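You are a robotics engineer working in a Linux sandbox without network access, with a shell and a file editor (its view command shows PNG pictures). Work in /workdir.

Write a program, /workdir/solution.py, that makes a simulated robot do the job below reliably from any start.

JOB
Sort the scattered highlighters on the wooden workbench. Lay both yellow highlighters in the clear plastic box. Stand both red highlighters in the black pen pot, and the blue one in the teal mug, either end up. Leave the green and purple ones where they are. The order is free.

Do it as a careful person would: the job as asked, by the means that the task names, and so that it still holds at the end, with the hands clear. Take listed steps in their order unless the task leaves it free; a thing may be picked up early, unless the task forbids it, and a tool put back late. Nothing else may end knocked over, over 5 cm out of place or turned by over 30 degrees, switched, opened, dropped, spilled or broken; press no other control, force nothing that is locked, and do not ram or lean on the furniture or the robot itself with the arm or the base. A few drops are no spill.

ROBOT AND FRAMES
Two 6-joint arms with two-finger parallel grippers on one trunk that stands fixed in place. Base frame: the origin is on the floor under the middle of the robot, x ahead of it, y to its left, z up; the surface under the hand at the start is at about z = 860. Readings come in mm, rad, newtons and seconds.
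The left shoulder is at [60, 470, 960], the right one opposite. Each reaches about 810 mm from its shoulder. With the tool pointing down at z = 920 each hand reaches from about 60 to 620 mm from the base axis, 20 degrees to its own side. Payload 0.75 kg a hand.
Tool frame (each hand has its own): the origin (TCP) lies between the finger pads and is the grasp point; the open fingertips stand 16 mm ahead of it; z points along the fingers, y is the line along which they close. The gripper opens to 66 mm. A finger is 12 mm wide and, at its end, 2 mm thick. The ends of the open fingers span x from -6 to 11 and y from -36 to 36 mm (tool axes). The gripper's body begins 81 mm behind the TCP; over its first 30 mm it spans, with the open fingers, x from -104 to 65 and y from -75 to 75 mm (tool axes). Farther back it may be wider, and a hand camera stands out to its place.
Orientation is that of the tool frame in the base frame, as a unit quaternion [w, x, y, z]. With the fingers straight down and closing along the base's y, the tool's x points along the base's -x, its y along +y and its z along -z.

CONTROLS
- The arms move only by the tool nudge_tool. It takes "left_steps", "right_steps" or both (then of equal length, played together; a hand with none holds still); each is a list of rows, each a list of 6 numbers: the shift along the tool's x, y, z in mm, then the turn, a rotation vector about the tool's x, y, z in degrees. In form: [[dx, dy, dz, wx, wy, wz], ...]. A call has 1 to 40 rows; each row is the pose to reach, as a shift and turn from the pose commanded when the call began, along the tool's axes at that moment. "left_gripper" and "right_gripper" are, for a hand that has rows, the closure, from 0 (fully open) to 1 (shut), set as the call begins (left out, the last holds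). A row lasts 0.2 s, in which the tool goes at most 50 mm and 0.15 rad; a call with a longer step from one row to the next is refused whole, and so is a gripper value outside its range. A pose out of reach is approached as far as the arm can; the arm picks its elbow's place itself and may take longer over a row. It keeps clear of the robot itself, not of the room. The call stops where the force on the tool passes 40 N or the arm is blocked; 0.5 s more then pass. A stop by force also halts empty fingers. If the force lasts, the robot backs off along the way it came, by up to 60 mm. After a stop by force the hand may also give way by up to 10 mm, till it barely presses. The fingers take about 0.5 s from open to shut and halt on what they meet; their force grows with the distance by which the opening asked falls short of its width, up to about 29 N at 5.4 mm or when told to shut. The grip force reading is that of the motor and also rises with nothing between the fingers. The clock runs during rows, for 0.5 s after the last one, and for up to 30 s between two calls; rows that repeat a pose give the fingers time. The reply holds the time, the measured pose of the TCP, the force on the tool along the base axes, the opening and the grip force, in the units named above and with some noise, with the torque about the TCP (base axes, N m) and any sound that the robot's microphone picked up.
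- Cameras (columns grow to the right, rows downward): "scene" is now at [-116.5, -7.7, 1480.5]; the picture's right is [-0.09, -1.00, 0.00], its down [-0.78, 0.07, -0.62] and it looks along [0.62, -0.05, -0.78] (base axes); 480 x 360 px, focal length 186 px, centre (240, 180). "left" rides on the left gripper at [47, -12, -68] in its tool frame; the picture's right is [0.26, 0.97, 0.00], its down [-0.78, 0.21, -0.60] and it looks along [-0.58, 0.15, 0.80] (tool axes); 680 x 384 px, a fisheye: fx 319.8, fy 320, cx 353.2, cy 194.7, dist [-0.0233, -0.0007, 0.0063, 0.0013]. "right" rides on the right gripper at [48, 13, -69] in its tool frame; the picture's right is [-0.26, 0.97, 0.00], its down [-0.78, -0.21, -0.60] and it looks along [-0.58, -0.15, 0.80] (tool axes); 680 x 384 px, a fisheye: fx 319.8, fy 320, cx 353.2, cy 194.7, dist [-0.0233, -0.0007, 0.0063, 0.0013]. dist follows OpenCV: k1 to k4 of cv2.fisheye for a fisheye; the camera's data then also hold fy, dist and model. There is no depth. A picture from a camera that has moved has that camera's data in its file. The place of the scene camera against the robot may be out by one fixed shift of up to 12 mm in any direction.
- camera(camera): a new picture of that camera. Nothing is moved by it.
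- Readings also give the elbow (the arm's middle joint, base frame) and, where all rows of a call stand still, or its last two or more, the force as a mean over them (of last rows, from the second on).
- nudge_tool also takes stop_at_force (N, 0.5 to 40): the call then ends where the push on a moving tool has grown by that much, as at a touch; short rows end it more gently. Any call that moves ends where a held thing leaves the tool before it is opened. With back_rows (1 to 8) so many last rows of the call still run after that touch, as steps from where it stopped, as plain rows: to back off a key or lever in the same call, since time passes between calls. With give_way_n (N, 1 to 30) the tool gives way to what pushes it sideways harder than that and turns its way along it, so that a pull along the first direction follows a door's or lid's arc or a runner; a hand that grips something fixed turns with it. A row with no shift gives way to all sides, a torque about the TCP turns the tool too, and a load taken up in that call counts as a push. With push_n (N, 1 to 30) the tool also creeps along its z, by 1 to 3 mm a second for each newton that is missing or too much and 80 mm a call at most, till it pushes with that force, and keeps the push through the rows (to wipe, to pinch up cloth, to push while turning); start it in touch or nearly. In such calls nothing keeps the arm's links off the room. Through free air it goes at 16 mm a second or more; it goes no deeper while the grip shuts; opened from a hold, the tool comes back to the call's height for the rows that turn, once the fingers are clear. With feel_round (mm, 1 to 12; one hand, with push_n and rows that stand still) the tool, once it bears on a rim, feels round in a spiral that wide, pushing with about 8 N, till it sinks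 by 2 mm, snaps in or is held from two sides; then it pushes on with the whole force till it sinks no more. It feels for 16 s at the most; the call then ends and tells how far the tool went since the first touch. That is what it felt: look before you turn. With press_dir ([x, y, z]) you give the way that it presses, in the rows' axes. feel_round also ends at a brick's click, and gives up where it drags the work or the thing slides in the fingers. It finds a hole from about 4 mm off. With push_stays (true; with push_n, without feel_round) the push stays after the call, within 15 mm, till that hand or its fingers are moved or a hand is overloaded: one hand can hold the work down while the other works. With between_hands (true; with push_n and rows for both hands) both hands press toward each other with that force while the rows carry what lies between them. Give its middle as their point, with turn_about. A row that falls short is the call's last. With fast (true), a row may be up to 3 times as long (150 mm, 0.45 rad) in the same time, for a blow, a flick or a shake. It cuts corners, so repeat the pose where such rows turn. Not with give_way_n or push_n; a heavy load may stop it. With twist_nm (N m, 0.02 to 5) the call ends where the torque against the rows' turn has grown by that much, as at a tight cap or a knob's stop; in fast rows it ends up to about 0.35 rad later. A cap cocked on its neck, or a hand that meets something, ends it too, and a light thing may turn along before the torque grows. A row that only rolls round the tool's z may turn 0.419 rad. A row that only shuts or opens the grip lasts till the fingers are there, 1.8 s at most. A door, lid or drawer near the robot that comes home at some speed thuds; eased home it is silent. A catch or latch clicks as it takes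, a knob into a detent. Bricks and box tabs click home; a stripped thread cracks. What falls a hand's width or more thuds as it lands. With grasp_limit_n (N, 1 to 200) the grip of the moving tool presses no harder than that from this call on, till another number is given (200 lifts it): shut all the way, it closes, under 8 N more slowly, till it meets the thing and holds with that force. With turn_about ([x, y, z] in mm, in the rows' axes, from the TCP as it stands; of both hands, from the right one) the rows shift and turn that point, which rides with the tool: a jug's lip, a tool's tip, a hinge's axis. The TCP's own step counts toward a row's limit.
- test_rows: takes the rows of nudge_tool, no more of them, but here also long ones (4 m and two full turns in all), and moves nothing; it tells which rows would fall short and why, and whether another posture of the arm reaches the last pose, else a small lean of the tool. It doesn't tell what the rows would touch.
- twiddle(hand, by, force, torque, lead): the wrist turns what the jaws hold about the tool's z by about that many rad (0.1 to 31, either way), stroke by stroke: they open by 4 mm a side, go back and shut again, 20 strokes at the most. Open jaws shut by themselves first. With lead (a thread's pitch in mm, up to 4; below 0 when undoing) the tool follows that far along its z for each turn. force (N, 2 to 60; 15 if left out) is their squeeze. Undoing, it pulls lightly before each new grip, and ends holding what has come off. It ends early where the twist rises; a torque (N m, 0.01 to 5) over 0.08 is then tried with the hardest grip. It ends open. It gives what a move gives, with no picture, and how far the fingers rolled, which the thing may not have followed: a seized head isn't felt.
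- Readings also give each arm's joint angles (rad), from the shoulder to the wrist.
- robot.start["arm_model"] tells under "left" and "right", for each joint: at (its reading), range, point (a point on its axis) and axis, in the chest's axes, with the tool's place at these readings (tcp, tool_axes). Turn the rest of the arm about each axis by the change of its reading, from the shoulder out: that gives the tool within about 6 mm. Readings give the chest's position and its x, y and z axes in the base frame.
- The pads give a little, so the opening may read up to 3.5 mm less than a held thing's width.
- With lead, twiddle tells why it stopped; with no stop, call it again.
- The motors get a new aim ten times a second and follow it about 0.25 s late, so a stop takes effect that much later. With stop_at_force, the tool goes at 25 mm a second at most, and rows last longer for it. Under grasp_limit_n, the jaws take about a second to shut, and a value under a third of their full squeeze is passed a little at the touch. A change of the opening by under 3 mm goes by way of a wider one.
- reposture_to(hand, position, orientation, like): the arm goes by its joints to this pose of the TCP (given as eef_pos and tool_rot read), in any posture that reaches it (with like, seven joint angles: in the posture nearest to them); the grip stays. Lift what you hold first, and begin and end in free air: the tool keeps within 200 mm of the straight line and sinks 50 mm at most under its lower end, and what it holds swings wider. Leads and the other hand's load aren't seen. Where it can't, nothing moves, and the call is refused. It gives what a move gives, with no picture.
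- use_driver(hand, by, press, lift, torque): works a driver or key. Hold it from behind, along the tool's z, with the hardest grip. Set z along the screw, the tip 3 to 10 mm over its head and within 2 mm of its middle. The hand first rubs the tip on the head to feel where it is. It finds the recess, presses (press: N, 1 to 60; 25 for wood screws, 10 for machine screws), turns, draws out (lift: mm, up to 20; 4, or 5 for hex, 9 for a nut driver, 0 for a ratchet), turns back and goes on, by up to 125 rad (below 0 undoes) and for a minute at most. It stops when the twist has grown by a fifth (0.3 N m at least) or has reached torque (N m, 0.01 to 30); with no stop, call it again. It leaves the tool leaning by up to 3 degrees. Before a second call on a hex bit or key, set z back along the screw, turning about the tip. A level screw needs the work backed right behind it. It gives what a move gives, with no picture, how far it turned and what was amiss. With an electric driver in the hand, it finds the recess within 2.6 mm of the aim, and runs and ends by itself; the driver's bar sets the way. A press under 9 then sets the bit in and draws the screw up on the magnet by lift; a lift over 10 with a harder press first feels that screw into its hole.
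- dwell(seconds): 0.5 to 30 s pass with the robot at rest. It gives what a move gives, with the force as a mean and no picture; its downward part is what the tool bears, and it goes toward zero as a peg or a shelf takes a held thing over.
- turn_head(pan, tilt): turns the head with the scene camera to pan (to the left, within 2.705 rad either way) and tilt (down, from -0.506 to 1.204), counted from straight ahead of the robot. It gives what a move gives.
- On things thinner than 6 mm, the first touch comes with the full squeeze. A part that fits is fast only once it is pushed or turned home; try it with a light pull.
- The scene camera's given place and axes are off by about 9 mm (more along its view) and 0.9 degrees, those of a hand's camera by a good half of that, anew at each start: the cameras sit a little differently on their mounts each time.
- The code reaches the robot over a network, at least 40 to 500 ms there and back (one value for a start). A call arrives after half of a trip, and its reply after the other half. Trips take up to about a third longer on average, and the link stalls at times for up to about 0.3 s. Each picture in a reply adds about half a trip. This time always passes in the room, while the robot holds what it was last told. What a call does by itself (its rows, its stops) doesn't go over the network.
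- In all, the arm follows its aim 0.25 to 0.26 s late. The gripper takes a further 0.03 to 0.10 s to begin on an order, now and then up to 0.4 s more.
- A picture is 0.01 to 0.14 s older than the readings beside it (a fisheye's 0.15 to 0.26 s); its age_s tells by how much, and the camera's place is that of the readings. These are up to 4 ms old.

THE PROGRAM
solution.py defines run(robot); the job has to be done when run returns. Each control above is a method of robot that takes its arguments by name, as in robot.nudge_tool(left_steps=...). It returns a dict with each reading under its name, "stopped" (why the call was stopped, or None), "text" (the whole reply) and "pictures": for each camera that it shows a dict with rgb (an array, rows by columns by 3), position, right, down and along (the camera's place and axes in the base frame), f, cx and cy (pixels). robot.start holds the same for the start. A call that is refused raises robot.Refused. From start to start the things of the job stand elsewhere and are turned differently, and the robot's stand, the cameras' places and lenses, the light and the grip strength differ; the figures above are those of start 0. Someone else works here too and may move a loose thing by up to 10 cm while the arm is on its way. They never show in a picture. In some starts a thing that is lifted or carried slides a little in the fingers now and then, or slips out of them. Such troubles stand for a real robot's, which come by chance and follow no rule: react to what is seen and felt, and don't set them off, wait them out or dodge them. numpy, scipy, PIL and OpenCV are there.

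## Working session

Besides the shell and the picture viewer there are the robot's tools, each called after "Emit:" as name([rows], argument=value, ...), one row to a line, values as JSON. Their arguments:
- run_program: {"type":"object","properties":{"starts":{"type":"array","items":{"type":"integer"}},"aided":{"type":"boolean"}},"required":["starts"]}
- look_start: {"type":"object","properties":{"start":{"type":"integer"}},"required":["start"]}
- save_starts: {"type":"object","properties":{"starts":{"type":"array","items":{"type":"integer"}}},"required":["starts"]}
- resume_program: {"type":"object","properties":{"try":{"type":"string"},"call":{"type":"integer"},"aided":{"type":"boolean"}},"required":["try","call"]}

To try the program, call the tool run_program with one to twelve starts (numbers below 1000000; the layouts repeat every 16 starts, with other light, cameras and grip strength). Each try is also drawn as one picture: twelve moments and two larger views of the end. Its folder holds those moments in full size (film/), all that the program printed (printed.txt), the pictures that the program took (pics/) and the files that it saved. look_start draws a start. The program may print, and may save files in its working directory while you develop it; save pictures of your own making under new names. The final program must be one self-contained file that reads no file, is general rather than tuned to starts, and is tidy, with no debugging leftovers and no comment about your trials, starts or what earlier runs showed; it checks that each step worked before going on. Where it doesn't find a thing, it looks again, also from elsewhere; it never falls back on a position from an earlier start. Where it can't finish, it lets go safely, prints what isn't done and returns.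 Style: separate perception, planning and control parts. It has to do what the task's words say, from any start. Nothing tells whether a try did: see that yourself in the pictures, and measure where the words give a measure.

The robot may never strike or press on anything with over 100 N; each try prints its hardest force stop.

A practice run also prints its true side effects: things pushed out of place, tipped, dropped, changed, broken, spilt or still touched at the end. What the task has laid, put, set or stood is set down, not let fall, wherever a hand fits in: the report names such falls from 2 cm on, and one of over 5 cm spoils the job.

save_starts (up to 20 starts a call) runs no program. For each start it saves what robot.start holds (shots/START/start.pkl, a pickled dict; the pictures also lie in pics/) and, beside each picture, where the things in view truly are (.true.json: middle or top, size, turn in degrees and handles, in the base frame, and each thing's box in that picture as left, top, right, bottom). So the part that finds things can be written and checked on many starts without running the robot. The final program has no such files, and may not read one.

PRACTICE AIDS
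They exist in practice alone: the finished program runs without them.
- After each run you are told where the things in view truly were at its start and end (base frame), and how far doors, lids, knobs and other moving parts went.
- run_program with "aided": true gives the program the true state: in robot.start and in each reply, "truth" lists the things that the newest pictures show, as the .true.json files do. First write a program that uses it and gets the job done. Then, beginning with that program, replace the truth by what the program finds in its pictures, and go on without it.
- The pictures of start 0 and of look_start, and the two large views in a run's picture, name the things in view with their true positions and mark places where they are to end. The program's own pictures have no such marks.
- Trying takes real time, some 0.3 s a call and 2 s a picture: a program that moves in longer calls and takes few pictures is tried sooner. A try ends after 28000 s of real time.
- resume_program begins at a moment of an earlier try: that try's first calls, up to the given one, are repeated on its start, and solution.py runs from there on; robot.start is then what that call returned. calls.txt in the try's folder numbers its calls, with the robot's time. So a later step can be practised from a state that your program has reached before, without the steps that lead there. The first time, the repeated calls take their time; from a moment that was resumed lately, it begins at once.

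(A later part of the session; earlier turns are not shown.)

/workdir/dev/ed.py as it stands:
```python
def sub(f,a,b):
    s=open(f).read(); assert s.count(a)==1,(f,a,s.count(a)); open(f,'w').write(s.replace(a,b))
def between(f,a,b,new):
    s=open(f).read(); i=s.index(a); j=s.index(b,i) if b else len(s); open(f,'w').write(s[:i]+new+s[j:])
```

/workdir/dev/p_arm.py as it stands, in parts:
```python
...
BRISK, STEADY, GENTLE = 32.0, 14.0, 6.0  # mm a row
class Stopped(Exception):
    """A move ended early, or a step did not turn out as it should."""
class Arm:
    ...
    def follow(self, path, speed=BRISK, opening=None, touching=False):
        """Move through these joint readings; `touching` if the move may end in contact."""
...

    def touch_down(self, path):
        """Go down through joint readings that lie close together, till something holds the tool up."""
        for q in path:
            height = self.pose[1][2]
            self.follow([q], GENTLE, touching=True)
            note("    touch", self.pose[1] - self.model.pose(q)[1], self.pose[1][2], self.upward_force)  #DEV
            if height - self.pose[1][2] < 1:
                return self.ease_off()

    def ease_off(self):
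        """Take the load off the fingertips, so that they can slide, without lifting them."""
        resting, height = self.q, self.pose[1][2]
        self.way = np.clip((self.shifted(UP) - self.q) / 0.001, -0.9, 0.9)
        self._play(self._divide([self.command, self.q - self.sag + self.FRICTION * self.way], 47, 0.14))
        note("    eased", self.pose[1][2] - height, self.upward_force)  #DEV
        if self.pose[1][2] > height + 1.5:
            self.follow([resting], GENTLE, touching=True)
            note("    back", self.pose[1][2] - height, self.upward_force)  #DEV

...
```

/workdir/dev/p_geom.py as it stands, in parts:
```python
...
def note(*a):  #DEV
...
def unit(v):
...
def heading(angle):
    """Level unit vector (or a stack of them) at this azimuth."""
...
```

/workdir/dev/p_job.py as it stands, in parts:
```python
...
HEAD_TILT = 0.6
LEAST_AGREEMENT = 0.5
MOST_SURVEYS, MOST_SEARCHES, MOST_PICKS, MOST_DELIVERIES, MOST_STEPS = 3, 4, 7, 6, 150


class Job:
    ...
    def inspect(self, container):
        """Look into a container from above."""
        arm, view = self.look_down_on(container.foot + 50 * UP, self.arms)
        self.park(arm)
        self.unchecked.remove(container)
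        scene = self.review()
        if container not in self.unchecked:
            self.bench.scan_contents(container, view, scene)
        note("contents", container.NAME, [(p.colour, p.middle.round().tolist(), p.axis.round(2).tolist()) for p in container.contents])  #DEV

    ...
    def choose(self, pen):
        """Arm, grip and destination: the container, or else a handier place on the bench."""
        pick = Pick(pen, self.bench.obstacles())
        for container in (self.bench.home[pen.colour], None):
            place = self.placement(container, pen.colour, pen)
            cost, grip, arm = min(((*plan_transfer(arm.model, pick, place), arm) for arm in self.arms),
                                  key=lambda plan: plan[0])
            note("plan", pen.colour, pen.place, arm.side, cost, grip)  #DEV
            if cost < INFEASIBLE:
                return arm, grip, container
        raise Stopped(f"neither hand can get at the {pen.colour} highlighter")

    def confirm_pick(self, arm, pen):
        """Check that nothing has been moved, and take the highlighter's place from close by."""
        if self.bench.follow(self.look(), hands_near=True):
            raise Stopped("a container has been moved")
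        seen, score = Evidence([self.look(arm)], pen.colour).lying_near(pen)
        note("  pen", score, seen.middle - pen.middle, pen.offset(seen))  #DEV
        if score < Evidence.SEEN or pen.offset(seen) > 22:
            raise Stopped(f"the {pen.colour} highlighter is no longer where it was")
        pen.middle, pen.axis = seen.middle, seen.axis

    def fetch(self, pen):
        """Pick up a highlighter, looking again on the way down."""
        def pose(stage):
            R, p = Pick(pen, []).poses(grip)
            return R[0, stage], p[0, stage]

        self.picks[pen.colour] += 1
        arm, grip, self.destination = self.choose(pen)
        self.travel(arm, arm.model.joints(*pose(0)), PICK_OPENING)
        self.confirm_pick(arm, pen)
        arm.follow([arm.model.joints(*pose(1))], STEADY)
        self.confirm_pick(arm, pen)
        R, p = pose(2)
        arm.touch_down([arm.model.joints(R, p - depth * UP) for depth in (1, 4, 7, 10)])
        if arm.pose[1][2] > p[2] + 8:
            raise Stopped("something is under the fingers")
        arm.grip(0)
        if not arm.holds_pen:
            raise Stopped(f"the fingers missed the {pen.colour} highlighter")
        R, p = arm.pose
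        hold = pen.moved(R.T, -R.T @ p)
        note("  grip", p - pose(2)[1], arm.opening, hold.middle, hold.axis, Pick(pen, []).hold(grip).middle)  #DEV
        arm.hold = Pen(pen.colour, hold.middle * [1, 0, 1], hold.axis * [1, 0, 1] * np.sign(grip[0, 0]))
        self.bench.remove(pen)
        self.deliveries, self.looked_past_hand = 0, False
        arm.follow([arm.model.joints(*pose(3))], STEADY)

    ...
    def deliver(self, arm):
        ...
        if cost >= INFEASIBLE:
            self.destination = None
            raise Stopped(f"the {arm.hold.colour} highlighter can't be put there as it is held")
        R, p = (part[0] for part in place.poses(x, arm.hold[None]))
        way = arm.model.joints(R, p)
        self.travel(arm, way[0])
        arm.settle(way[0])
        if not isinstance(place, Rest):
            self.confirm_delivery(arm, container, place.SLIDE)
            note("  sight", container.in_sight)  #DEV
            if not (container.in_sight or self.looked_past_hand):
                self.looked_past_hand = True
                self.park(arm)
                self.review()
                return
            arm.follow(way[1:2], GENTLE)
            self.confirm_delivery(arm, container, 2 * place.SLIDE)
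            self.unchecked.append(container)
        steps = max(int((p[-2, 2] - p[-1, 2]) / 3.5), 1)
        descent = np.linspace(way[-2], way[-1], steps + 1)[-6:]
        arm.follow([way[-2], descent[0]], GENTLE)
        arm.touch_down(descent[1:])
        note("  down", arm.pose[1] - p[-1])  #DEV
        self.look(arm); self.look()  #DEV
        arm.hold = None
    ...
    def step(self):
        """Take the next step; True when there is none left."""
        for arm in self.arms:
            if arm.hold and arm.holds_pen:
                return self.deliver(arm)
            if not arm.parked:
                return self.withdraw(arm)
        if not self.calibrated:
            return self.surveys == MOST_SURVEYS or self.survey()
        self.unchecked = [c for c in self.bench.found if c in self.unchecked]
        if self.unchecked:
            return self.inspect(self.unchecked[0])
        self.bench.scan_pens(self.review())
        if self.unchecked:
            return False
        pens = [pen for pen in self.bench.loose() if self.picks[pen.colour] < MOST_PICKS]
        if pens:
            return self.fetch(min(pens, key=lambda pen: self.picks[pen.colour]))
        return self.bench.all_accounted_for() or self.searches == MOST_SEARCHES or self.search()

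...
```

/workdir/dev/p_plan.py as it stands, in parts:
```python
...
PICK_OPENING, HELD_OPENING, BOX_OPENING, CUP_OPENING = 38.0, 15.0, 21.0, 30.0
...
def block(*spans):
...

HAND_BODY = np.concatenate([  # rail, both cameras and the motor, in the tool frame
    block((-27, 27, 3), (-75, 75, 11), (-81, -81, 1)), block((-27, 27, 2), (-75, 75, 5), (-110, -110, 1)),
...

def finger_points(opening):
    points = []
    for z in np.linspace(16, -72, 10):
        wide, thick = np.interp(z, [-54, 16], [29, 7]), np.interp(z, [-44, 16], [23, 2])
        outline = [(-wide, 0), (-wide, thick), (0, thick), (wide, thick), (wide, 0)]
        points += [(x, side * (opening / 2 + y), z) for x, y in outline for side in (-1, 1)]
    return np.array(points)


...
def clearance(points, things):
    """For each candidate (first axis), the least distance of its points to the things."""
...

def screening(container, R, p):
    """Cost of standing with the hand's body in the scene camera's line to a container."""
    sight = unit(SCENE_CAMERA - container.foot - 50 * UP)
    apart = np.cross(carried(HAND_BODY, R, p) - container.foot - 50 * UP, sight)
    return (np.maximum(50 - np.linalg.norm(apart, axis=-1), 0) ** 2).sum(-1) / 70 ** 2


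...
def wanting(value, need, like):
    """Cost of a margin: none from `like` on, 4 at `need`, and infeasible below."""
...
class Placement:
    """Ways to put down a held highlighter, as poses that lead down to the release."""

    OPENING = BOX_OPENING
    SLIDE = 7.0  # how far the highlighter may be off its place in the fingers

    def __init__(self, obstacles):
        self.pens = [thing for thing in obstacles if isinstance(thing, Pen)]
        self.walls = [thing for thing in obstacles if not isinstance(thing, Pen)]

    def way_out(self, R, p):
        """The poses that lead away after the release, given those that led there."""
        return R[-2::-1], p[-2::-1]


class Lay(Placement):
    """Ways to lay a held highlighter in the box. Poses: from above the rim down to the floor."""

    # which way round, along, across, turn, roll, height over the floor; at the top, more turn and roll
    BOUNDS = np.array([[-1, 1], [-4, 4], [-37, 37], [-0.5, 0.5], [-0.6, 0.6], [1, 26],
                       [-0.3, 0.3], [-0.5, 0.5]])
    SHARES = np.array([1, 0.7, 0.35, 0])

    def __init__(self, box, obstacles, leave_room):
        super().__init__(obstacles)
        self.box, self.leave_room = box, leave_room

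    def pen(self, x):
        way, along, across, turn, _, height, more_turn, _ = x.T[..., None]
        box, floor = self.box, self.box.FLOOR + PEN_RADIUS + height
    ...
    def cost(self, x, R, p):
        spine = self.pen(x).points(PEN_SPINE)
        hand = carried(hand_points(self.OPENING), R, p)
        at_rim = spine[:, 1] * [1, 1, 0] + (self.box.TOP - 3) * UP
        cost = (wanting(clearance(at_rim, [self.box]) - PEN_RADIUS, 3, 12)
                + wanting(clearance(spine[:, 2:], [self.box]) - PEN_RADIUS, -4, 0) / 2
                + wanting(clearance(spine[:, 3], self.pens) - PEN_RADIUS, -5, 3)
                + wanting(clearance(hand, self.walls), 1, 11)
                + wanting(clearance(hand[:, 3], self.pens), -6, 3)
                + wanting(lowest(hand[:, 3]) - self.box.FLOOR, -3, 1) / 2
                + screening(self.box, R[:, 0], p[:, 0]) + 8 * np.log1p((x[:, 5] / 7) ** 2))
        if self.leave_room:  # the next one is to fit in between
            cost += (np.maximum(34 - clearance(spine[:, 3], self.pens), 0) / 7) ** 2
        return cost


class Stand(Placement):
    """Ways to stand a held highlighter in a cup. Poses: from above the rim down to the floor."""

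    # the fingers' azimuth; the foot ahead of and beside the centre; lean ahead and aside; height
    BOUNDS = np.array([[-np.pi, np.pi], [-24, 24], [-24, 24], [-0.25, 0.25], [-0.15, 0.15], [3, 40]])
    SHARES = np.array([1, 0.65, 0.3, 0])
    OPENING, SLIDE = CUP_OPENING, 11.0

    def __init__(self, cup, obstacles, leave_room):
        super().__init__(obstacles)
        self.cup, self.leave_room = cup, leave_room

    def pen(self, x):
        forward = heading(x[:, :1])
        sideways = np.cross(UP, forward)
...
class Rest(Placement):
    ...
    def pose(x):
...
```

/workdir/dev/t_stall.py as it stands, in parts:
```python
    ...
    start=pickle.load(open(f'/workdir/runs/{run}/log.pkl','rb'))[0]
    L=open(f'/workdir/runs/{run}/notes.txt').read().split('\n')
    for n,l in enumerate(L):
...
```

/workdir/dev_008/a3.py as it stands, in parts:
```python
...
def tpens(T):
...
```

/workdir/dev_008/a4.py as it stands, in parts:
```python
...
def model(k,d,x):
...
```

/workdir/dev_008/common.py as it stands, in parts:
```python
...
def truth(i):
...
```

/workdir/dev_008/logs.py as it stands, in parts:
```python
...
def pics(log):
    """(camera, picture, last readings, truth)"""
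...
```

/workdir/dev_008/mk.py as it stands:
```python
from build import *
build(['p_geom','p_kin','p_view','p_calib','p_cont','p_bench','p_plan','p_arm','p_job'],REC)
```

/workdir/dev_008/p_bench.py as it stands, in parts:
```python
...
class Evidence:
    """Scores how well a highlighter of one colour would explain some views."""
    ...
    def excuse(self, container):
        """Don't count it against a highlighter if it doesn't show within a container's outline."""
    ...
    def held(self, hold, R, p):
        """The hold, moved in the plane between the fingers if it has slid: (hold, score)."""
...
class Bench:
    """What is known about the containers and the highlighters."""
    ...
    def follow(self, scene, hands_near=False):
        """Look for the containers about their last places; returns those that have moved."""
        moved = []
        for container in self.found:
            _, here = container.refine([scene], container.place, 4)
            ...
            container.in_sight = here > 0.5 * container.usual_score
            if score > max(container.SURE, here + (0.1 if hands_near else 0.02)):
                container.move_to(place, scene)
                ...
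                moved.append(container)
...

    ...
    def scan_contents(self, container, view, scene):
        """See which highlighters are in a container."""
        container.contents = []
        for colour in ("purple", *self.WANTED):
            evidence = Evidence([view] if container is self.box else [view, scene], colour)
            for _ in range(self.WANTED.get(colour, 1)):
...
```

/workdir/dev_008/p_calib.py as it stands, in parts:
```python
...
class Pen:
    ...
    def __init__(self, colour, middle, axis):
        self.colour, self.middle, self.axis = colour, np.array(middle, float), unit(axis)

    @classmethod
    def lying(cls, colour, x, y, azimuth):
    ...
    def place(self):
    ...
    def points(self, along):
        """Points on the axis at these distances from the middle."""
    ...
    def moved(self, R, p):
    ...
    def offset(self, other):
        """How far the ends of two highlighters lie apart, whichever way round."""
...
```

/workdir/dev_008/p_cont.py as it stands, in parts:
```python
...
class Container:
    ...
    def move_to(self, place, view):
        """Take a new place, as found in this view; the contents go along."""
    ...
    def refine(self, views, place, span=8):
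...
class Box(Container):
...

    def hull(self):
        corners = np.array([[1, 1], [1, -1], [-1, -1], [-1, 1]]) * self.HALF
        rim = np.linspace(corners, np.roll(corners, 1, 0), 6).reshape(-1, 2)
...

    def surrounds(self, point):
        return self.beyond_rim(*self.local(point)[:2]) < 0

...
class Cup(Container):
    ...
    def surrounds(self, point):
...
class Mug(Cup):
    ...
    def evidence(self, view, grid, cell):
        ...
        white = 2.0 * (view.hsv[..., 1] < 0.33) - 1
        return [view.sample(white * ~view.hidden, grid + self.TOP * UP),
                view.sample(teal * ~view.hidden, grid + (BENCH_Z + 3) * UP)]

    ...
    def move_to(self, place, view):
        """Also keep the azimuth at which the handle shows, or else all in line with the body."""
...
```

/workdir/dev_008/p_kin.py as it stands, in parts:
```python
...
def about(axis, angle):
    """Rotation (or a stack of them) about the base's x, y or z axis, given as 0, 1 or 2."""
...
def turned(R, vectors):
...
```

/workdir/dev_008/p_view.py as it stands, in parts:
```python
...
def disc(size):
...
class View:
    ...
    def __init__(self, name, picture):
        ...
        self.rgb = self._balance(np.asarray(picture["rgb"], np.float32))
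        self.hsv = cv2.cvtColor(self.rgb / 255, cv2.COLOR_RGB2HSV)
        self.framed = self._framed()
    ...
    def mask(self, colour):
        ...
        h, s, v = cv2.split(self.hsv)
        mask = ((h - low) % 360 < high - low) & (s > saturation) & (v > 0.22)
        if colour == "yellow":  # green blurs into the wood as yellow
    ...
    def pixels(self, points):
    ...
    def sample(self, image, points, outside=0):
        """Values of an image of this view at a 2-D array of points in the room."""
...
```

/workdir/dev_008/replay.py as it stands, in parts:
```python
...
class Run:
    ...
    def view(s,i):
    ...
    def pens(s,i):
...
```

```bash
cd /workdir/dev; python mk.py; grep -c "class Job" ../solution.py; cat > t_ref.py <<'E'
from replay import *
from p_plan import *
import common as C,re
np.set_printoptions(precision=1,suppress=True,linewidth=200)
for run in sys.argv[1:]:
    R=Run(run); s=int(run.split('start')[1])%16; T=C.truth(s)
    L=open(f'/workdir/runs/{run}/notes.txt').read().split('\n'); pics=[]
    for l in L:
        if l.startswith('  pic'): pics.append(int(l.split()[1]))
        if l.startswith('contents'):
            j=['plastic','pen','mug'].index(l.split()[1]); K=(Box,Pot,Mug)[j](); h,sc=R.view(pics[-2]),R.view(pics[-1]); K.place=R.looks[pics[-2]]['places'][j]
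            t=[t for t in T if t['name']==K.NAME][0]; tp=np.array(t['centre'][:2])
            if j==2: tp=tp-19*heading(np.radians(t['yaw']))[:2]
            # calibrated frame offset from the lying pens
            from logs import tpens
            P=R.pens(min(i for i in R.looks if R.looks[i]['pens'])); A=np.array([[*p.middle[:2]] for p in P if p.colour in Bench.WANTED]); B=np.array([min((q[:2] for c,q in tpens(T)),key=lambda q:np.linalg.norm(q-a)) for a in A])
            a,b=(A-A.mean(0))@[1,1j],(B-B.mean(0))@[1,1j]; w=np.exp(1j*np.angle((a*b.conj()).sum())); z=((tp-B.mean(0))@[1,1j])*w; tp=A.mean(0)+[z.real,z.imag]
            out=[]
            for V in ([sc],[h],[h,sc]):
                p,score=K.refine(V,K.place,14); out.append(f'{str(p[:2]-tp):14s} {score:.2f}')
            print(run[9:].ljust(2),K.NAME[-3:],str(K.place[:2]-tp).ljust(14),'|',' | '.join(out),flush=True)
E
(python t_ref.py 015_start{8,16,17,18} > /tmp/a.txt & python t_ref.py 015_start{19,20,21,22} > /tmp/b.txt; wait); cat /tmp/a.txt /tmp/b.txt | sort -s -k2,2
```

```text
1
8  box [2.2 0.6]      | [2.2 0.6]      0.74 | [0.2 0.6]      0.80 | [0.2 0.6]      0.76
8  box [2.2 0.6]      | [-2.8  0.6]    0.68 | [-3.8  0.6]    0.79 | [-3.8  0.6]    0.72
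8  box [2.2 0.6]      | [-4.8  1.6]    0.64 | [-5.8  1.6]    0.76 | [-5.8  1.6]    0.69
8  box [-4.3  1.6]    | [-4.3  1.6]    0.64 | [-6.3  1.6]    0.75 | [-5.3  1.6]    0.69
8  mug [ 5.5 -3.2]    | [ 8.5 -5.2]    0.36 | [-3.5 -1.2]    0.32 | [ 0.5 -2.2]    0.29
8  pot [-2.1  1.5]    | [-2.1  1.5]    0.69 | [-0.1  1.5]    0.66 | [-1.1  1.5]    0.66
8  pot [-2.1  1.5]    | [-3.1  1.5]    0.63 | [-0.1  1.5]    0.61 | [-0.1  1.5]    0.60
16 box [-0.1  1. ]    | [-0.1  1. ]    0.79 | [-1.1  1. ]    0.67 | [-1.1  1. ]    0.73
16 box [-0.1  1. ]    | [1.9 3. ]      0.76 | [0.9 2. ]      0.68 | [0.9 3. ]      0.71
16 box [-0.1  1. ]    | [ 1.9 -1. ]    0.71 | [ 0.9 -3. ]    0.64 | [ 0.9 -2. ]    0.67
17 box [-0.6  0.5]    | [-0.6  0.5]    0.70 | [0.4 1.5]      0.72 | [0.4 0.5]      0.70
17 box [-0.6  0.5]    | [-0.6  1.5]    0.68 | [0.4 2.5]      0.70 | [-0.6  2.5]    0.68
17 box [-0.6  0.5]    | [-0.6 -0.5]    0.68 | [-0.6 -0.5]    0.68 | [-0.6 -0.5]    0.68
18 box [ 1.3 -0.5]    | [ 1.3 -0.5]    0.78 | [-0.7  0.5]    0.70 | [-0.7 -0.5]    0.73
18 box [ 1.3 -0.5]    | [-0.7 -5.5]    0.76 | [-2.7 -5.5]    0.66 | [-2.7 -5.5]    0.70
18 box [-1.2 -5.5]    | [-1.2 -5.5]    0.75 | [-3.2 -5.5]    0.63 | [-2.2 -5.5]    0.68
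18 box [-1.2 -5.5]    | [-1.2 -8.5]    0.73 | [-3.2 -7.5]    0.64 | [-2.2 -8.5]    0.67
19 box [ 0.5 -0.6]    | [ 0.5 -0.6]    0.74 | [-0.5  0.4]    0.79 | [-0.5  0.4]    0.76
19 box [ 0.5 -0.6]    | [0.5 0.4]      0.72 | [-0.5  1.4]    0.74 | [-0.5  0.4]    0.72
19 box [ 0.5 -0.6]    | [-3.5 -4.6]    0.70 | [-4.5 -3.6]    0.75 | [-4.5 -3.6]    0.72
20 box [0.7 0.4]      | [0.7 0.4]      0.69 | [-0.3  0.4]    0.72 | [-0.3  0.4]    0.70
20 box [0.7 0.4]      | [-2.3  3.4]    0.67 | [-2.3  2.4]    0.69 | [-2.3  3.4]    0.68
20 box [0.7 0.4]      | [-2.3  4.4]    0.65 | [-1.3  4.4]    0.64 | [-1.3  4.4]    0.64
21 box [-0.7  0.6]    | [-0.7  0.6]    0.75 | [-0.7 -0.4]    0.70 | [-0.7  0.6]    0.72
21 box [-0.7  0.6]    | [ 0.3 -0.4]    0.72 | [ 1.3 -0.4]    0.66 | [ 0.3 -0.4]    0.69
21 box [-0.7  0.6]    | [0.3 6.6]      0.69 | [1.3 7.6]      0.62 | [1.3 6.6]      0.65
21 box [0.3 6.6]      | [0.3 6.6]      0.69 | [0.3 5.6]      0.65 | [0.3 6.6]      0.67
22 box [ 1.  -0.8]    | [ 1.  -0.8]    0.69 | [0.  0.2]      0.75 | [0.  0.2]      0.70
22 box [ 1.  -0.8]    | [-1.  -5.8]    0.66 | [-2.  -3.8]    0.71 | [-2.  -4.8]    0.66
22 box [-1.5 -5.8]    | [-1.5 -5.8]    0.66 | [-2.5 -4.8]    0.70 | [-1.5 -4.8]    0.66
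22 box [-1.5 -5.8]    | [  1.5 -12.8]  0.65 | [  0.5 -10.8]  0.69 | [  0.5 -11.8]  0.65
22 box [  2.  -12.3]  | [  2.  -12.3]  0.65 | [  0.  -11.3]  0.66 | [  1.  -11.3]  0.63
16 mug [ 4.4 -3.9]    | [ 5.4 -4.9]    0.42 | [-2.6  0.1]    0.36 | [ 1.4 -1.9]    0.35
17 mug [ 4.7 -1.5]    | [ 9.7 -1.5]    0.37 | [-2.3 -0.5]    0.37 | [-1.3  0.5]    0.33
18 mug [ 2.9 -1.3]    | [6.9 6.7]      0.47 | [8.9 3.7]      0.38 | [6.9 4.7]      0.42
18 mug [8.9 7.2]      | [7.9 7.2]      0.48 | [7.9 2.2]      0.39 | [6.9 4.2]      0.43
19 mug [ 7.  -0.7]    | [8.  3.3]      0.39 | [1.  1.3]      0.40 | [3.  2.3]      0.37
20 mug [ 4.  -1.1]    | [ 1.  -1.1]    0.36 | [-3.  -0.1]    0.33 | [-1.  -1.1]    0.34
21 mug [ 3.4 -0.2]    | [ 4.4 -1.2]    0.41 | [3.4 0.8]      0.38 | [ 3.4 -0.2]    0.39
22 mug [-0.8 -3.7]    | [-1.8 -2.7]    0.35 | [-0.8  1.3]    0.44 | [-0.8  0.3]    0.39
16 pot [-2.   1.5]    | [-2.   1.5]    0.70 | [0.  0.5]      0.66 | [-1.   0.5]    0.66
16 pot [-2.   1.5]    | [-2.   1.5]    0.64 | [0.  0.5]      0.60 | [-1.   0.5]    0.61
17 pot [-0.4 -0.1]    | [-1.4 -0.1]    0.60 | [-0.4  0.9]    0.64 | [-0.4  0.9]    0.61
17 pot [-0.4 -0.1]    | [-1.4 -0.1]    0.54 | [-0.4  0.9]    0.57 | [-0.4  0.9]    0.55
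18 pot [-1.6  1.2]    | [-1.6  0.2]    0.70 | [-0.6  0.2]    0.65 | [-0.6  0.2]    0.67
18 pot [-1.6  1.2]    | [-1.6  0.2]    0.63 | [0.4 1.2]      0.61 | [-0.6  0.2]    0.61
19 pot [ 0.1 -0.8]    | [-0.9 -0.8]    0.65 | [-0.9  1.2]    0.62 | [0.1 0.2]      0.63
19 pot [ 0.1 -0.8]    | [-0.9 -0.8]    0.61 | [-0.9  1.2]    0.55 | [-0.9  0.2]    0.57
20 pot [-3.1  1.3]    | [-3.1  0.3]    0.66 | [-0.1  1.3]    0.66 | [-1.1  1.3]    0.64
20 pot [-3.1  1.3]    | [-3.1  0.3]    0.61 | [-0.1  1.3]    0.61 | [-1.1  1.3]    0.59
21 pot [-0.9  1.1]    | [-1.9  1.1]    0.66 | [-0.9  0.1]    0.65 | [-0.9  0.1]    0.64
21 pot [-0.9  1.1]    | [-1.9  1.1]    0.60 | [0.1 0.1]      0.60 | [-0.9  1.1]    0.59
22 pot [-1.1 -0.9]    | [-1.1 -0.9]    0.65 | [-0.1  1.1]    0.63 | [-1.1  0.1]    0.63
22 pot [-1.1 -0.9]    | [-2.1 -0.9]    0.58 | [-0.1  1.1]    0.60 | [-1.1  0.1]    0.58
```

```bash
cd /workdir/dev; cat > t_held2.py <<'E'
from replay import *
from p_plan import *
np.set_printoptions(precision=1,suppress=True,linewidth=200)
for run in sys.argv[1:]:
    R=Run(run); L=open(f'/workdir/runs/{run}/notes.txt').read().split('\n'); pics=[]; first=True
    for l in L:
        if l.startswith('  pic'): pics.append(int(l.split()[1]))
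        if l.startswith('  grip'): hold=None
        if l.startswith('  held'):
            k=R.looks[pics[-1]]; side=k['name']; 
            hold=hold or Pen(*k['holds'][side])
            j=['yellow','red','blue'].index(hold.colour); K=(Box,Pot,Mug)[j](); K.place=k['places'][j]; K.contents=[p for p in R.pens(pics[-1])[:-1] if K.surrounds(p.middle)]
            ev=Evidence([R.view(pics[-2]),R.view(pics[-1])],hold.colour); ev.excuse(K); Rp=R.models[side].pose(k['q'][side])
            out=[]
            for sh,tu in ((0,0),(12,0),(-12,0),(0,0.2),(0,-0.2)):
                g=hold.middle-hold.axis*((hold.middle-12*UP)@hold.axis); T=about(1,tu)
                h=Pen(hold.colour,g+T@(hold.middle-g+sh*hold.axis),T@hold.axis)
                seen,sc=ev.held(h,*Rp); s0=ev.score(h.moved(*Rp)[None])[0]
                out.append((h.offset(seen),sc-s0,hold.offset(seen),sc))
            print(run[9:].ljust(2),pics[-1],hold.colour[0],'%.2f'%out[0][3],' | '.join('%4.1f %.2f %4.1f'%o[:3] for o in out),flush=True)
E
(python t_held2.py 015_start{8,16,17,18} > /tmp/a.txt & python t_held2.py 015_start{19,20,21,22} > /tmp/b.txt; wait); cat /tmp/a.txt /tmp/b.txt > /tmp/h.txt; grep " y " /tmp/h.txt; echo; grep -v " y " /tmp/h.txt | sort -k5 -n -r | head -12
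```

```text
8  61 y 0.64  2.0 0.01  2.0 |  7.8 0.17  4.3 | 12.4 0.24  1.3 | 14.4 0.15  3.5 | 17.0 0.24  0.9
8  64 y 0.63  2.9 0.03  2.9 |  6.9 0.17  5.5 | 14.9 0.17  2.9 | 13.4 0.17  4.5 | 13.0 0.13  5.4
8  164 y 0.54  1.9 0.05  1.9 |  9.2 0.20  3.9 | 13.1 0.29  1.9 |  4.5 0.04 21.3 | 17.5 0.19  1.2
8  167 y 0.45  2.7 0.04  2.7 |  8.5 0.22  3.8 |  9.9 0.12  5.2 |  9.7 0.10  8.4 | 15.5 0.25  4.2
16 64 y 0.56  7.2 0.18  7.2 | 15.7 0.40  7.2 | 11.1 0.25  6.9 | 27.7 0.46  7.3 | 13.6 0.21  7.4
16 73 y 0.59  7.0 0.13  7.0 | 18.2 0.31  7.1 |  7.5 0.14  7.1 | 14.4 0.44  9.1 | 25.3 0.34  7.0
16 79 y 0.67  2.7 0.09  2.7 | 13.4 0.46  2.8 |  9.3 0.23  3.2 | 20.0 0.60  2.6 | 21.4 0.36  2.8
16 86 y 0.53  7.3 0.22  7.3 | 14.7 0.39  5.9 |  9.6 0.21  7.4 | 14.9 0.49  7.5 | 26.9 0.28  7.4
16 89 y 0.61  4.3 0.08  4.3 | 14.5 0.26  4.2 |  8.2 0.18  6.1 | 15.8 0.42  5.5 | 25.1 0.28  4.8
16 191 y 0.47  3.9 0.07  3.9 |  9.6 0.25  3.9 | 10.6 0.15  4.1 | 15.3 0.33  4.6 | 22.8 0.30  3.9
16 194 y 0.51  3.9 0.09  3.9 | 11.6 0.21  3.0 | 12.2 0.19  3.9 | 14.5 0.22  4.9 | 23.3 0.31  3.9
17 62 y 0.56 10.3 0.15 10.3 | 13.6 0.30  9.6 | 17.0 0.29 10.3 | 10.0 0.24 11.8 | 32.7 0.26 11.4
17 68 y 0.54  6.5 0.17  6.5 |  9.4 0.37  7.2 | 15.1 0.40  6.3 | 13.7 0.30  8.1 | 27.9 0.33  6.6
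17 71 y 0.53 11.5 0.15 11.5 | 11.6 0.28 10.0 | 18.7 0.22 11.5 |  7.7 0.16 14.8 | 33.1 0.22 11.9
17 176 y 0.56  2.9 0.09  2.9 |  9.8 0.26  3.2 | 14.3 0.20  2.9 | 17.7 0.33  2.8 | 19.3 0.38  3.2
17 179 y 0.45  3.1 0.06  3.1 |  8.9 0.25  3.7 | 15.0 0.16  3.4 | 14.0 0.28  5.0 | 19.6 0.23  3.6
18 63 y 0.70  2.8 0.03  2.8 | 10.2 0.29  2.6 |  9.1 0.18  3.0 | 11.2 0.41  7.5 | 16.2 0.28  2.9
18 66 y 0.64  2.4 0.08  2.4 | 10.7 0.33  2.6 | 11.6 0.12  2.4 | 14.1 0.31  3.0 | 18.1 0.17  2.9
18 182 y 0.56  3.2 0.05  3.2 | 13.9 0.20  3.2 | 10.6 0.16  3.2 | 22.6 0.29  3.2 | 12.6 0.17  7.4
18 185 y 0.51  8.9 0.08  8.9 | 20.6 0.33  8.9 |  4.7 0.10  8.9 |  9.1 0.26 18.1 | 11.1 0.10 12.2
19 62 y 0.62  4.6 0.09  4.6 |  8.1 0.21  4.0 |  7.5 0.19  4.7 | 14.8 0.28  4.7 | 18.1 0.39  4.6
19 65 y 0.65  3.9 0.06  3.9 |  8.8 0.25  5.1 |  7.7 0.17  4.8 | 18.0 0.31  3.8 | 10.6 0.24  7.2
19 171 y 0.68  3.3 0.09  3.3 | 10.3 0.29  4.1 |  8.7 0.26  3.7 | 14.9 0.27  5.9 | 22.2 0.73  3.3
19 174 y 0.80  5.1 0.14  5.1 |  8.2 0.27  7.0 | 11.7 0.27  4.9 | 19.6 0.42  5.1 | 21.7 0.60  5.1
20 64 y 0.49  4.1 0.06  4.1 | 15.1 0.25  4.1 |  9.8 0.21  4.5 |  8.4 0.23 11.8 | 22.0 0.25  4.2
20 67 y 0.60 12.3 0.11 12.3 | 19.0 0.28  7.6 |  6.9 0.17  7.8 |  7.7 0.25 15.2 |  4.2 0.16 20.2
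20 171 y 0.67  7.0 0.14  7.0 |  4.4 0.13  8.1 | 18.8 0.32  7.0 | 19.0 0.53  7.2 | 22.4 0.43  6.9
20 178 y 0.57  5.6 0.05  5.6 |  6.5 0.16  6.0 | 16.7 0.27  6.2 | 14.9 0.41  6.4 | 24.7 0.41  6.1
20 181 y 0.66  6.2 0.07  6.2 |  7.4 0.15  6.2 | 17.7 0.23  6.3 | 15.7 0.38  6.4 | 23.6 0.42  5.8
21 64 y 0.63  4.7 0.08  4.7 |  8.1 0.25  5.9 | 15.8 0.24  4.7 | 24.3 0.48  4.9 | 18.0 0.38  4.9
21 67 y 0.58  3.2 0.04  3.2 |  7.0 0.23  7.4 | 14.8 0.18  3.2 | 21.1 0.34  3.2 | 17.6 0.38  4.3
21 147 y 0.66  2.8 0.05  2.8 |  9.3 0.28  2.8 | 14.4 0.26  2.8 | 18.0 0.49  2.6 | 16.3 0.43  3.5
21 150 y 0.54  1.0 0.02  1.0 |  6.8 0.20  5.7 | 11.5 0.11  1.3 | 19.5 0.27  1.2 | 15.3 0.31  3.2
22 63 y 0.67  3.2 0.08  3.2 |  4.7 0.18 10.3 | 11.2 0.32  4.7 | 13.4 0.34  5.2 | 21.2 0.32  3.0
22 66 y 0.60  5.5 0.07  5.5 |  5.7 0.18  9.0 |  9.6 0.25 10.6 |  8.5 0.28 11.0 | 21.4 0.16  5.1
22 173 y 0.35 10.0 0.10 10.0 |  9.6 0.21 13.6 |  7.3 0.16 11.8 |  7.0 0.21 17.3 |  5.7 0.12 21.0
22 180 y 0.38  4.4 0.04  4.4 |  8.8 0.19  5.0 |  5.3 0.17  7.5 |  8.7 0.26 12.7 | 17.9 0.23  1.7
22 183 y 0.25  2.5 0.02  2.5 |  7.0 0.14  6.3 |  6.4 0.07  9.5 |  7.2 0.15 18.3 | 10.8 0.17 17.5

21 191 r 0.39  9.8 0.14  9.8 |  3.8 0.13  9.8 | 21.6 0.27  9.9 | 13.5 0.12 17.9 | 12.7 0.21 20.3
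21 105 r 0.36  8.1 0.12  8.1 |  6.3 0.22  8.2 | 19.5 0.32  8.1 |  6.2 0.10 18.3 | 13.0 0.29 15.2
17 109 r 0.70  7.0 0.15  7.0 |  5.5 0.18  7.1 | 16.6 0.36  7.0 | 24.8 0.66  7.1 | 23.2 0.53  7.3
17 106 r 0.71  7.0 0.18  7.0 |  8.4 0.21  6.1 | 16.6 0.43  7.0 | 23.6 0.75  7.0 | 25.0 0.65  7.0
18 138 b 0.69  6.0 0.14  6.0 |  6.6 0.19  6.4 | 17.7 0.41  6.1 | 27.0 0.79  6.1 | 20.4 0.76  6.8
21 188 r 0.45  5.7 0.06  5.7 |  6.0 0.23  6.9 | 17.8 0.25  6.0 |  5.7 0.10 17.9 | 16.1 0.35  7.7
22 142 b 0.55  5.6 0.42  5.6 |  8.5 0.39  9.5 | 11.7 0.59  6.0 | 20.5 0.62  6.2 | 26.6 0.62  6.6
22 139 b 0.56  5.4 0.55  5.4 |  6.0 0.43 16.3 | 13.7 0.71  5.4 | 20.3 0.70  5.8 | 27.3 0.71  5.8
21 102 r 0.36  5.3 0.12  5.3 |  6.5 0.15  5.8 | 17.3 0.26  5.4 |  3.5 0.10 20.2 | 16.5 0.24 10.7
18 220 r 0.71  5.2 0.11  5.2 | 15.3 0.30  5.2 | 10.5 0.30  5.3 | 21.1 0.89  6.5 | 18.1 0.63  6.0
22 221 r 0.70  5.0 0.06  5.0 | 11.3 0.37  4.9 | 14.5 0.30  5.0 | 28.9 0.63  4.9 | 19.8 0.30  4.9
21 224 b 0.61  4.8 0.12  4.8 | 10.3 0.15  4.9 | 15.2 0.26  4.9 | 27.8 0.67  4.9 | 18.6 0.52  5.7
```

```bash
cd /workdir/dev; cat > t_hue.py <<'E'
from replay import *
from p_plan import *
np.set_printoptions(precision=2,suppress=True,linewidth=200)
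for run in sys.argv[1:]:
    R=Run(run); L=open(f'/workdir/runs/{run}/notes.txt').read().split('\n'); pics=[]; seen=set()
    for l in L:
        if l.startswith('  pic'): pics.append(int(l.split()[1]))
        if l.startswith('plan'): col=l.split()[1]; at=np.array(eval(l[l.index('['):l.index(']')+1]))
        if l.startswith('  pen ') and col not in seen:
            seen.add(col); v=R.view(pics[-1]); pen=Pen.lying(col,*at)
            P=(pen.points(np.linspace(-60,60,60))[:,None]+np.cross(pen.axis,UP)*np.linspace(-3,3,5)[:,None]); ok=v.sample(~v.hidden,P)>0.9
            u=v.pixels(P[ok]).round().astype(int); h=v.hsv[u[:,1],u[:,0]]; hue=(h[:,0]+60)%360-60
            print(run[9:].ljust(2),col[0],l.split()[1],'vis %.2f'%ok.mean(),'mask %.2f'%v.mask(col)[u[:,1],u[:,0]].mean(),np.percentile(hue,[10,50,90]).round(),np.percentile(h[:,1],[10,50]),np.percentile(h[:,2],[10,50]))
E
python t_hue.py $(cd ../runs; ls -d 015*) | sort -s -k2,2
```

```text
8  b 0.54 vis 0.53 mask 1.00 [203. 205. 206.] [0.54 0.67] [0.74 0.84]
8  r 0.61 vis 0.65 mask 1.00 [-7. -3. -3.] [0.67 0.71] [1.   1.09]
8  y 0.82 vis 0.96 mask 0.98 [50. 51. 52.] [0.55 0.72] [0.85 1.04]
16 b 0.5 vis 0.45 mask 1.00 [203. 204. 205.] [0.57 0.68] [0.69 0.82]
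17 b 0.61 vis 0.63 mask 1.00 [202. 202. 203.] [0.61 0.66] [0.84 0.91]
18 b 0.53 vis 0.55 mask 1.00 [190. 198. 201.] [0.41 0.59] [0.68 0.72]
19 b 0.58 vis 0.60 mask 1.00 [197. 199. 201.] [0.57 0.62] [0.76 0.82]
20 b 0.61 vis 0.59 mask 1.00 [200. 201. 202.] [0.6  0.64] [0.8  0.85]
21 b 0.29 vis 0.57 mask 0.73 [177. 194. 202.] [0.38 0.59] [0.65 0.68]
22 b 0.61 vis 0.58 mask 1.00 [197. 200. 201.] [0.57 0.63] [0.75 0.81]
16 r 0.61 vis 0.61 mask 1.00 [-6. -3. -2.] [0.64 0.71] [0.98 1.09]
17 r 0.61 vis 0.59 mask 1.00 [-10.  -6.  -4.] [0.61 0.7 ] [0.71 1.04]
18 r 0.61 vis 0.67 mask 1.00 [-9. -6. -5.] [0.62 0.68] [0.81 1.08]
19 r 0.61 vis 0.65 mask 1.00 [-9. -6. -5.] [0.6  0.65] [0.76 0.97]
20 r 0.5 vis 0.46 mask 1.00 [-6. -4. -3.] [0.66 0.7 ] [1.   1.09]
21 r 0.61 vis 0.60 mask 1.00 [-9. -6. -5.] [0.61 0.67] [0.81 1.02]
22 r 0.64 vis 0.67 mask 1.00 [-8. -5. -4.] [0.59 0.66] [0.74 1.  ]
16 y 0.71 vis 0.75 mask 0.96 [50. 51. 51.] [0.56 0.73] [0.77 1.01]
17 y 0.68 vis 0.69 mask 0.98 [50. 52. 52.] [0.55 0.72] [0.59 0.95]
18 y 0.71 vis 0.77 mask 1.00 [50. 51. 52.] [0.54 0.66] [0.75 0.97]
19 y 1.0 vis 0.98 mask 0.99 [48. 50. 54.] [0.57 0.71] [0.74 0.98]
20 y 0.71 vis 0.80 mask 1.00 [50. 51. 52.] [0.65 0.72] [0.82 1.01]
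21 y 0.82 vis 0.89 mask 1.00 [49. 50. 51.] [0.64 0.71] [0.8  1.03]
22 y 0.68 vis 0.70 mask 1.00 [49. 50. 50.] [0.62 0.7 ] [0.67 1.  ]
```

```bash
cd /workdir/dev; python - <<'E'
from ed import *
between('p_plan.py','HAND_BODY = ','def finger_points','''HAND_BLOCKS = np.array([  # opposite corners in the tool frame: rail, both cameras, motor and wrist
    [[-29, -75, -110], [29, 75, -76]], [[42, -22, -85], [65, 22, -62]], [[-106, -22, -135], [-45, 22, -83]],
    [[-28, -28, -165], [28, 28, -140]], [[-38, -38, -240], [38, 38, -190]]])
HAND_BODY = np.concatenate([block(*zip(low, high, (high - low) // 30 + 2)) for low, high in HAND_BLOCKS])


''')
sub('p_plan.py','def screening(','''def body_clearance(points, R, p):
    """For each candidate, the least distance of points in the room to the front of the hand's body."""
    points = ((points - p[..., None, :]) @ R)[..., None, :]
    beyond = np.maximum(HAND_BLOCKS[:3, 0] - points, points - HAND_BLOCKS[:3, 1])
    distance = np.linalg.norm(np.maximum(beyond, 0), axis=-1) + np.minimum(beyond.max(-1), 0)
    return distance.reshape(len(p), -1).min(1)


def screening(''')
sub('p_plan.py',"""                + wanting(clearance(hand, self.walls), 1, 11)
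""","""                + wanting(clearance(hand, self.walls), 0, 10) / 2
                + wanting(body_clearance(self.box.rim(), R[:, 2:], p[:, 2:]), 0, 9)
""")
sub('p_plan.py',"self.box.FLOOR, -3, 1) / 2","self.box.FLOOR, -2, 3) / 2")
sub('p_plan.py',"""    SLIDE = 7.0  # how far the highlighter may be off its place in the fingers
""","")
sub('p_plan.py',"OPENING, SLIDE = CUP_OPENING, 11.0","OPENING = CUP_OPENING")
sub('p_plan.py',"[-0.3, 0.3], [-0.5, 0.5]])\n    SHARES = np.array([1, 0.7","[-0.3, 0.3], [-0.4, 0.4]])\n    SHARES = np.array([1, 0.7")
between('p_cont.py','''    def hull(self):
        corners''','    def surrounds','''    def rim(self):
        """Points along the middle of the rim."""
        corners = np.array([[1, 1, 0], [1, -1, 0], [-1, -1, 0], [-1, 1, 0]]) * np.r_[self.HALF - 3, 0]
        points = np.linspace(corners, np.roll(corners, 1, 0), 18)[1:-1].reshape(-1, 3)
        return self.foot + turned(about(2, self.place[2]), points) + (self.TOP - BENCH_Z) * UP

    def hull(self):
        rim = self.rim() - self.foot
        return self.foot + np.r_[rim * [1.04, 1.04, 1], rim * [0.9, 0.9, 0]]

''')
sub('p_cont.py','''        return [view.sample(white * ~view.hidden, grid + self.TOP * UP),
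                view.sample(teal * ~view.hidden, grid + (BENCH_Z + 3) * UP)]''','''        clear = ~view.hidden & (cv2.dilate(view.mask("blue"), disc(3)) == 0)
        return [view.sample(white * clear, grid + self.TOP * UP),
                view.sample(teal * clear, grid + (BENCH_Z + 3) * UP)]''')
# glare
sub('p_view.py','''        self.hsv = cv2''','''        self.blue_clipped = np.asarray(picture["rgb"])[..., 2] > 240
        self.hsv = cv2''')
sub('p_view.py','''        mask = ((h - low)''','''        if colour == "blue":  # overexposed, it turns toward teal
            low = np.where(self.blue_clipped, low - 20, low)
        mask = ((h - low)''')
sub('p_bench.py',"here + (0.1 if hands_near else 0.02)","here + 0.1")
sub('p_bench.py','''        container.contents = []
        for colour in ("purple"''','''        container.contents = []
        container.move_to(container.refine([view, scene], container.place, 12)[0], scene)
        for colour in ("purple"''')
sub('p_bench.py','"""See which highlighters are in a container."""','"""See exactly where a container is and which highlighters are in it."""')
sub('p_calib.py','''np.array(middle, float), unit(axis)
''','''np.array(middle, float), unit(axis)
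        self.tries = 0  # at picking it up
''')
between('p_arm.py','    def touch_down','    def ease_off','''    def touch_down(self, path):
        """Go down through joint readings that lie close together, till something holds the tool up."""
        for q in path:
            height = self.pose[1][2]
            self.follow([q], GENTLE, touching=True)
            note("    touch", self.pose[1] - self.model.pose(q)[1], self.pose[1][2], self.upward_force)  #DEV
            sunk, behind = height - self.pose[1][2], self.pose[1][2] - self.model.pose(q)[1][2]
            if behind > 9 or (behind > 4 and sunk < 1.5):
                break

''')
sub('p_job.py',"for depth in (1, 4, 7, 10)])","for depth in (1, 4, 7, 10, 13)])")
sub('p_job.py','''            raise Stopped("something is under the fingers")
''','''            raise Stopped("something is under the fingers")
        arm.ease_off()
''')
sub('p_job.py',"score < Evidence.SEEN or","score < Evidence.SEEN / 2 or")
sub('p_job.py',"container, place.SLIDE)","container, MOST_SLIDE)")
sub('p_job.py',"container, 2 * place.SLIDE)","container, 2 * MOST_SLIDE)")
sub('p_job.py',"LEAST_AGREEMENT = 0.5\n","LEAST_AGREEMENT = 0.5\nMOST_SLIDE = 12.0  # of a highlighter's ends in the fingers, without a new plan\n")
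sub('p_job.py',"key=lambda pen: self.picks[pen.colour]))","key=lambda pen: pen.tries))")
sub('p_job.py',"        self.picks[pen.colour] += 1\n","        pen.tries += 1\n        self.picks[pen.colour] += 1\n")
sub('p_job.py','''        raise Stopped(f"neither hand''','''        self.unchecked.append(self.bench.home[pen.colour])
        raise Stopped(f"neither hand''')
E
python -c "
from p_plan import *
print(len(HAND_BODY))"
(Y=1 OMP_NUM_THREADS=1 python t_plan.py 0 1 2 3 4 5 6 7 > /tmp/a.txt & Y=1 OMP_NUM_THREADS=1 python t_plan.py 8 9 10 11 12 13 14 15 > /tmp/b.txt; wait); cat /tmp/a.txt /tmp/b.txt
```

```text
177
0 y r [25, 24] 23.0 [1 1] [ 0.43 36.85  0.01] [ 0.66 -0.09 34.65  0.19  0.39 17.09  0.15  0.16] t12.7
0 y r [17, 15] 14.3 [ 1 -1] [ 0.37 29.7  -0.  ] [ 0.15 -2.3  12.43  0.15  0.39 10.    0.29  0.4 ] t11.2
1 y l [8, 11] 7.6 [-1  1] [0.49 9.14 0.02] [ 0.43 -0.48 14.35 -0.21  0.06  1.73 -0.21 -0.4 ] t13.7
1 y l [6, 8] 6.1 [-1  1] [ 0.43 14.89 -0.  ] [ 0.58 -0.09 -0.05 -0.21 -0.1   1.3  -0.2  -0.24] t15.1
2 y r [58, 3] 3.3 [1 1] [ 0.12 16.19 -0.01] [ 0.78 -0.01 24.07 -0.23  0.27  2.25  0.05  0.4 ] t14.4
2 y r [61, 3] 3.2 [-1  1] [ 0.24 19.91  0.  ] [ 0.97  0.    5.2  -0.26  0.1   1.97  0.19  0.4 ] t12.0
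3 y l [6, 24] 5.2 [-1  1] [ 0.44 -3.37  0.01] [ 0.7  -0.   18.65 -0.22  0.12  1.58  0.06 -0.39] t13.8
3 y l [5, 16] 4.5 [-1  1] [ 0.35 18.45 -0.01] [ 0.42 -0.03  1.63 -0.22 -0.    2.31  0.08 -0.31] t13.4
4 y r [26, 5] 4.9 [ 1 -1] [ 0.28 32.09  0.01] [ 0.28  0.03 37.    0.06  0.23  2.21  0.3   0.39] t12.3
4 y r [14, 3] 3.1 [-1  1] [ 0.27 23.87  0.  ] [ 0.46  0.   16.12  0.02  0.19  1.61  0.3   0.16] t12.3
5 y r [7, 6] 5.0 [1 1] [ 0.49 13.39  0.01] [-0.68 -0.02 26.61 -0.14  0.06  1.54  0.3   0.39] t13.6
5 y l [5, 6] 4.8 [-1  1] [ 0.34 29.79  0.01] [-0.9   0.09  5.66 -0.14 -0.29  3.19 -0.24 -0.21] t12.4
6 y r [23, 5] 4.6 [ 1 -1] [ 0.09 24.02  0.01] [ 0.18 -0.01 22.59 -0.23  0.28  2.92  0.3   0.4 ] t14.5
6 y r [8, 5] 4.7 [-1 -1] [ 0.1  27.08 -0.01] [ 0.34 -0.01  3.99 -0.26  0.2   2.15  0.18  0.4 ] t14.1
7 y l [4, 7] 3.9 [-1  1] [ 0.34 25.93  0.02] [-0.63 -0.25 26.5  -0.13  0.09  1.38 -0.27  0.29] t14.4
7 y r [5, 4] 3.7 [1 1] [ 0.36 18.98 -0.  ] [ 0.49  0.    6.76 -0.11 -0.05  2.04  0.3  -0.27] t14.9
8 y l [13, 61] 13.0 [-1  1] [ 0.18 26.65  0.01] [ 0.97  0.95 13.97 -0.22  0.39  5.42 -0.28  0.1 ] t11.0
8 y l [8, 21] 8.0 [1 1] [ 0.2  23.48 -0.  ] [ 0.24  1.89 -2.15 -0.23  0.35  5.18 -0.28  0.18] t10.7
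9 y r [57, 3] 3.0 [1 1] [ 0.39 -4.63 -0.01] [ 0.68  1.85 20.32 -0.21  0.16  1.8  -0.3  -0.04] t11.9
9 y r [60, 3] 2.6 [1 1] [ 0.25 21.71 -0.  ] [ 0.81  0.05  2.97 -0.2   0.    2.17 -0.25 -0.07] t13.1
10 y r [17, 6] 5.6 [1 1] [ 0.42 14.27 -0.01] [ 0.81  1.06 17.26 -0.23  0.13  1.9  -0.27 -0.06] t14.1
10 y r [16, 5] 4.1 [1 1] [ 0.42 12.01  0.03] [ 0.99  1.69  0.96 -0.23 -0.    2.57 -0.26 -0.05] t13.9
11 y l [3, 5] 2.9 [-1  1] [ 0.27 31.01 -0.01] [-1.   -0.9  24.33 -0.23 -0.26  2.42 -0.21 -0.19] t14.8
11 y l [3, 7] 2.8 [-1  1] [ 0.4  16.89  0.01] [-0.23 -0.32  5.45 -0.2  -0.13  1.71 -0.23 -0.28] t14.5
12 y r [17, 3] 2.5 [1 1] [ 0.36 20.46  0.  ] [-0.9  -0.01 27.   -0.18 -0.    1.1   0.3   0.4 ] t13.3
12 y r [15, 3] 3.3 [1 1] [ 0.31 13.86  0.01] [-0.37  0.01  4.39 -0.17  0.17  1.67  0.3   0.4 ] t12.9
13 y l [10, 16] 9.5 [-1  1] [0.54 8.07 0.01] [ 0.31 -0.72 11.7  -0.2   0.01  1.66 -0.09 -0.33] t13.2
13 y l [10, 13] 10.4 [-1  1] [ 0.42 26.74 -0.01] [ 0.7   0.49 -2.42 -0.19 -0.2   3.52  0.01 -0.28] t12.5
14 y r [58, 4] 3.9 [ 1 -1] [ 0.25 35.19 -0.  ] [ 0.31 -0.   36.91  0.05  0.21  2.1   0.3   0.4 ] t13.7
14 y r [60, 2] 2.2 [-1  1] [ 0.35 10.08  0.01] [ 0.61  0.04 13.03 -0.03  0.11  1.66  0.3   0.22] t13.8
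15 y r [9, 4] 3.0 [1 1] [ 0.47 11.56  0.  ] [-0.6  -0.01 26.74 -0.16  0.    1.07  0.3   0.39] t14.8
15 y r [7, 4] 4.1 [1 1] [ 0.31 15.32  0.  ] [-0.83 -0.    4.74 -0.17  0.23  2.25  0.03  0.4 ] t13.7
```

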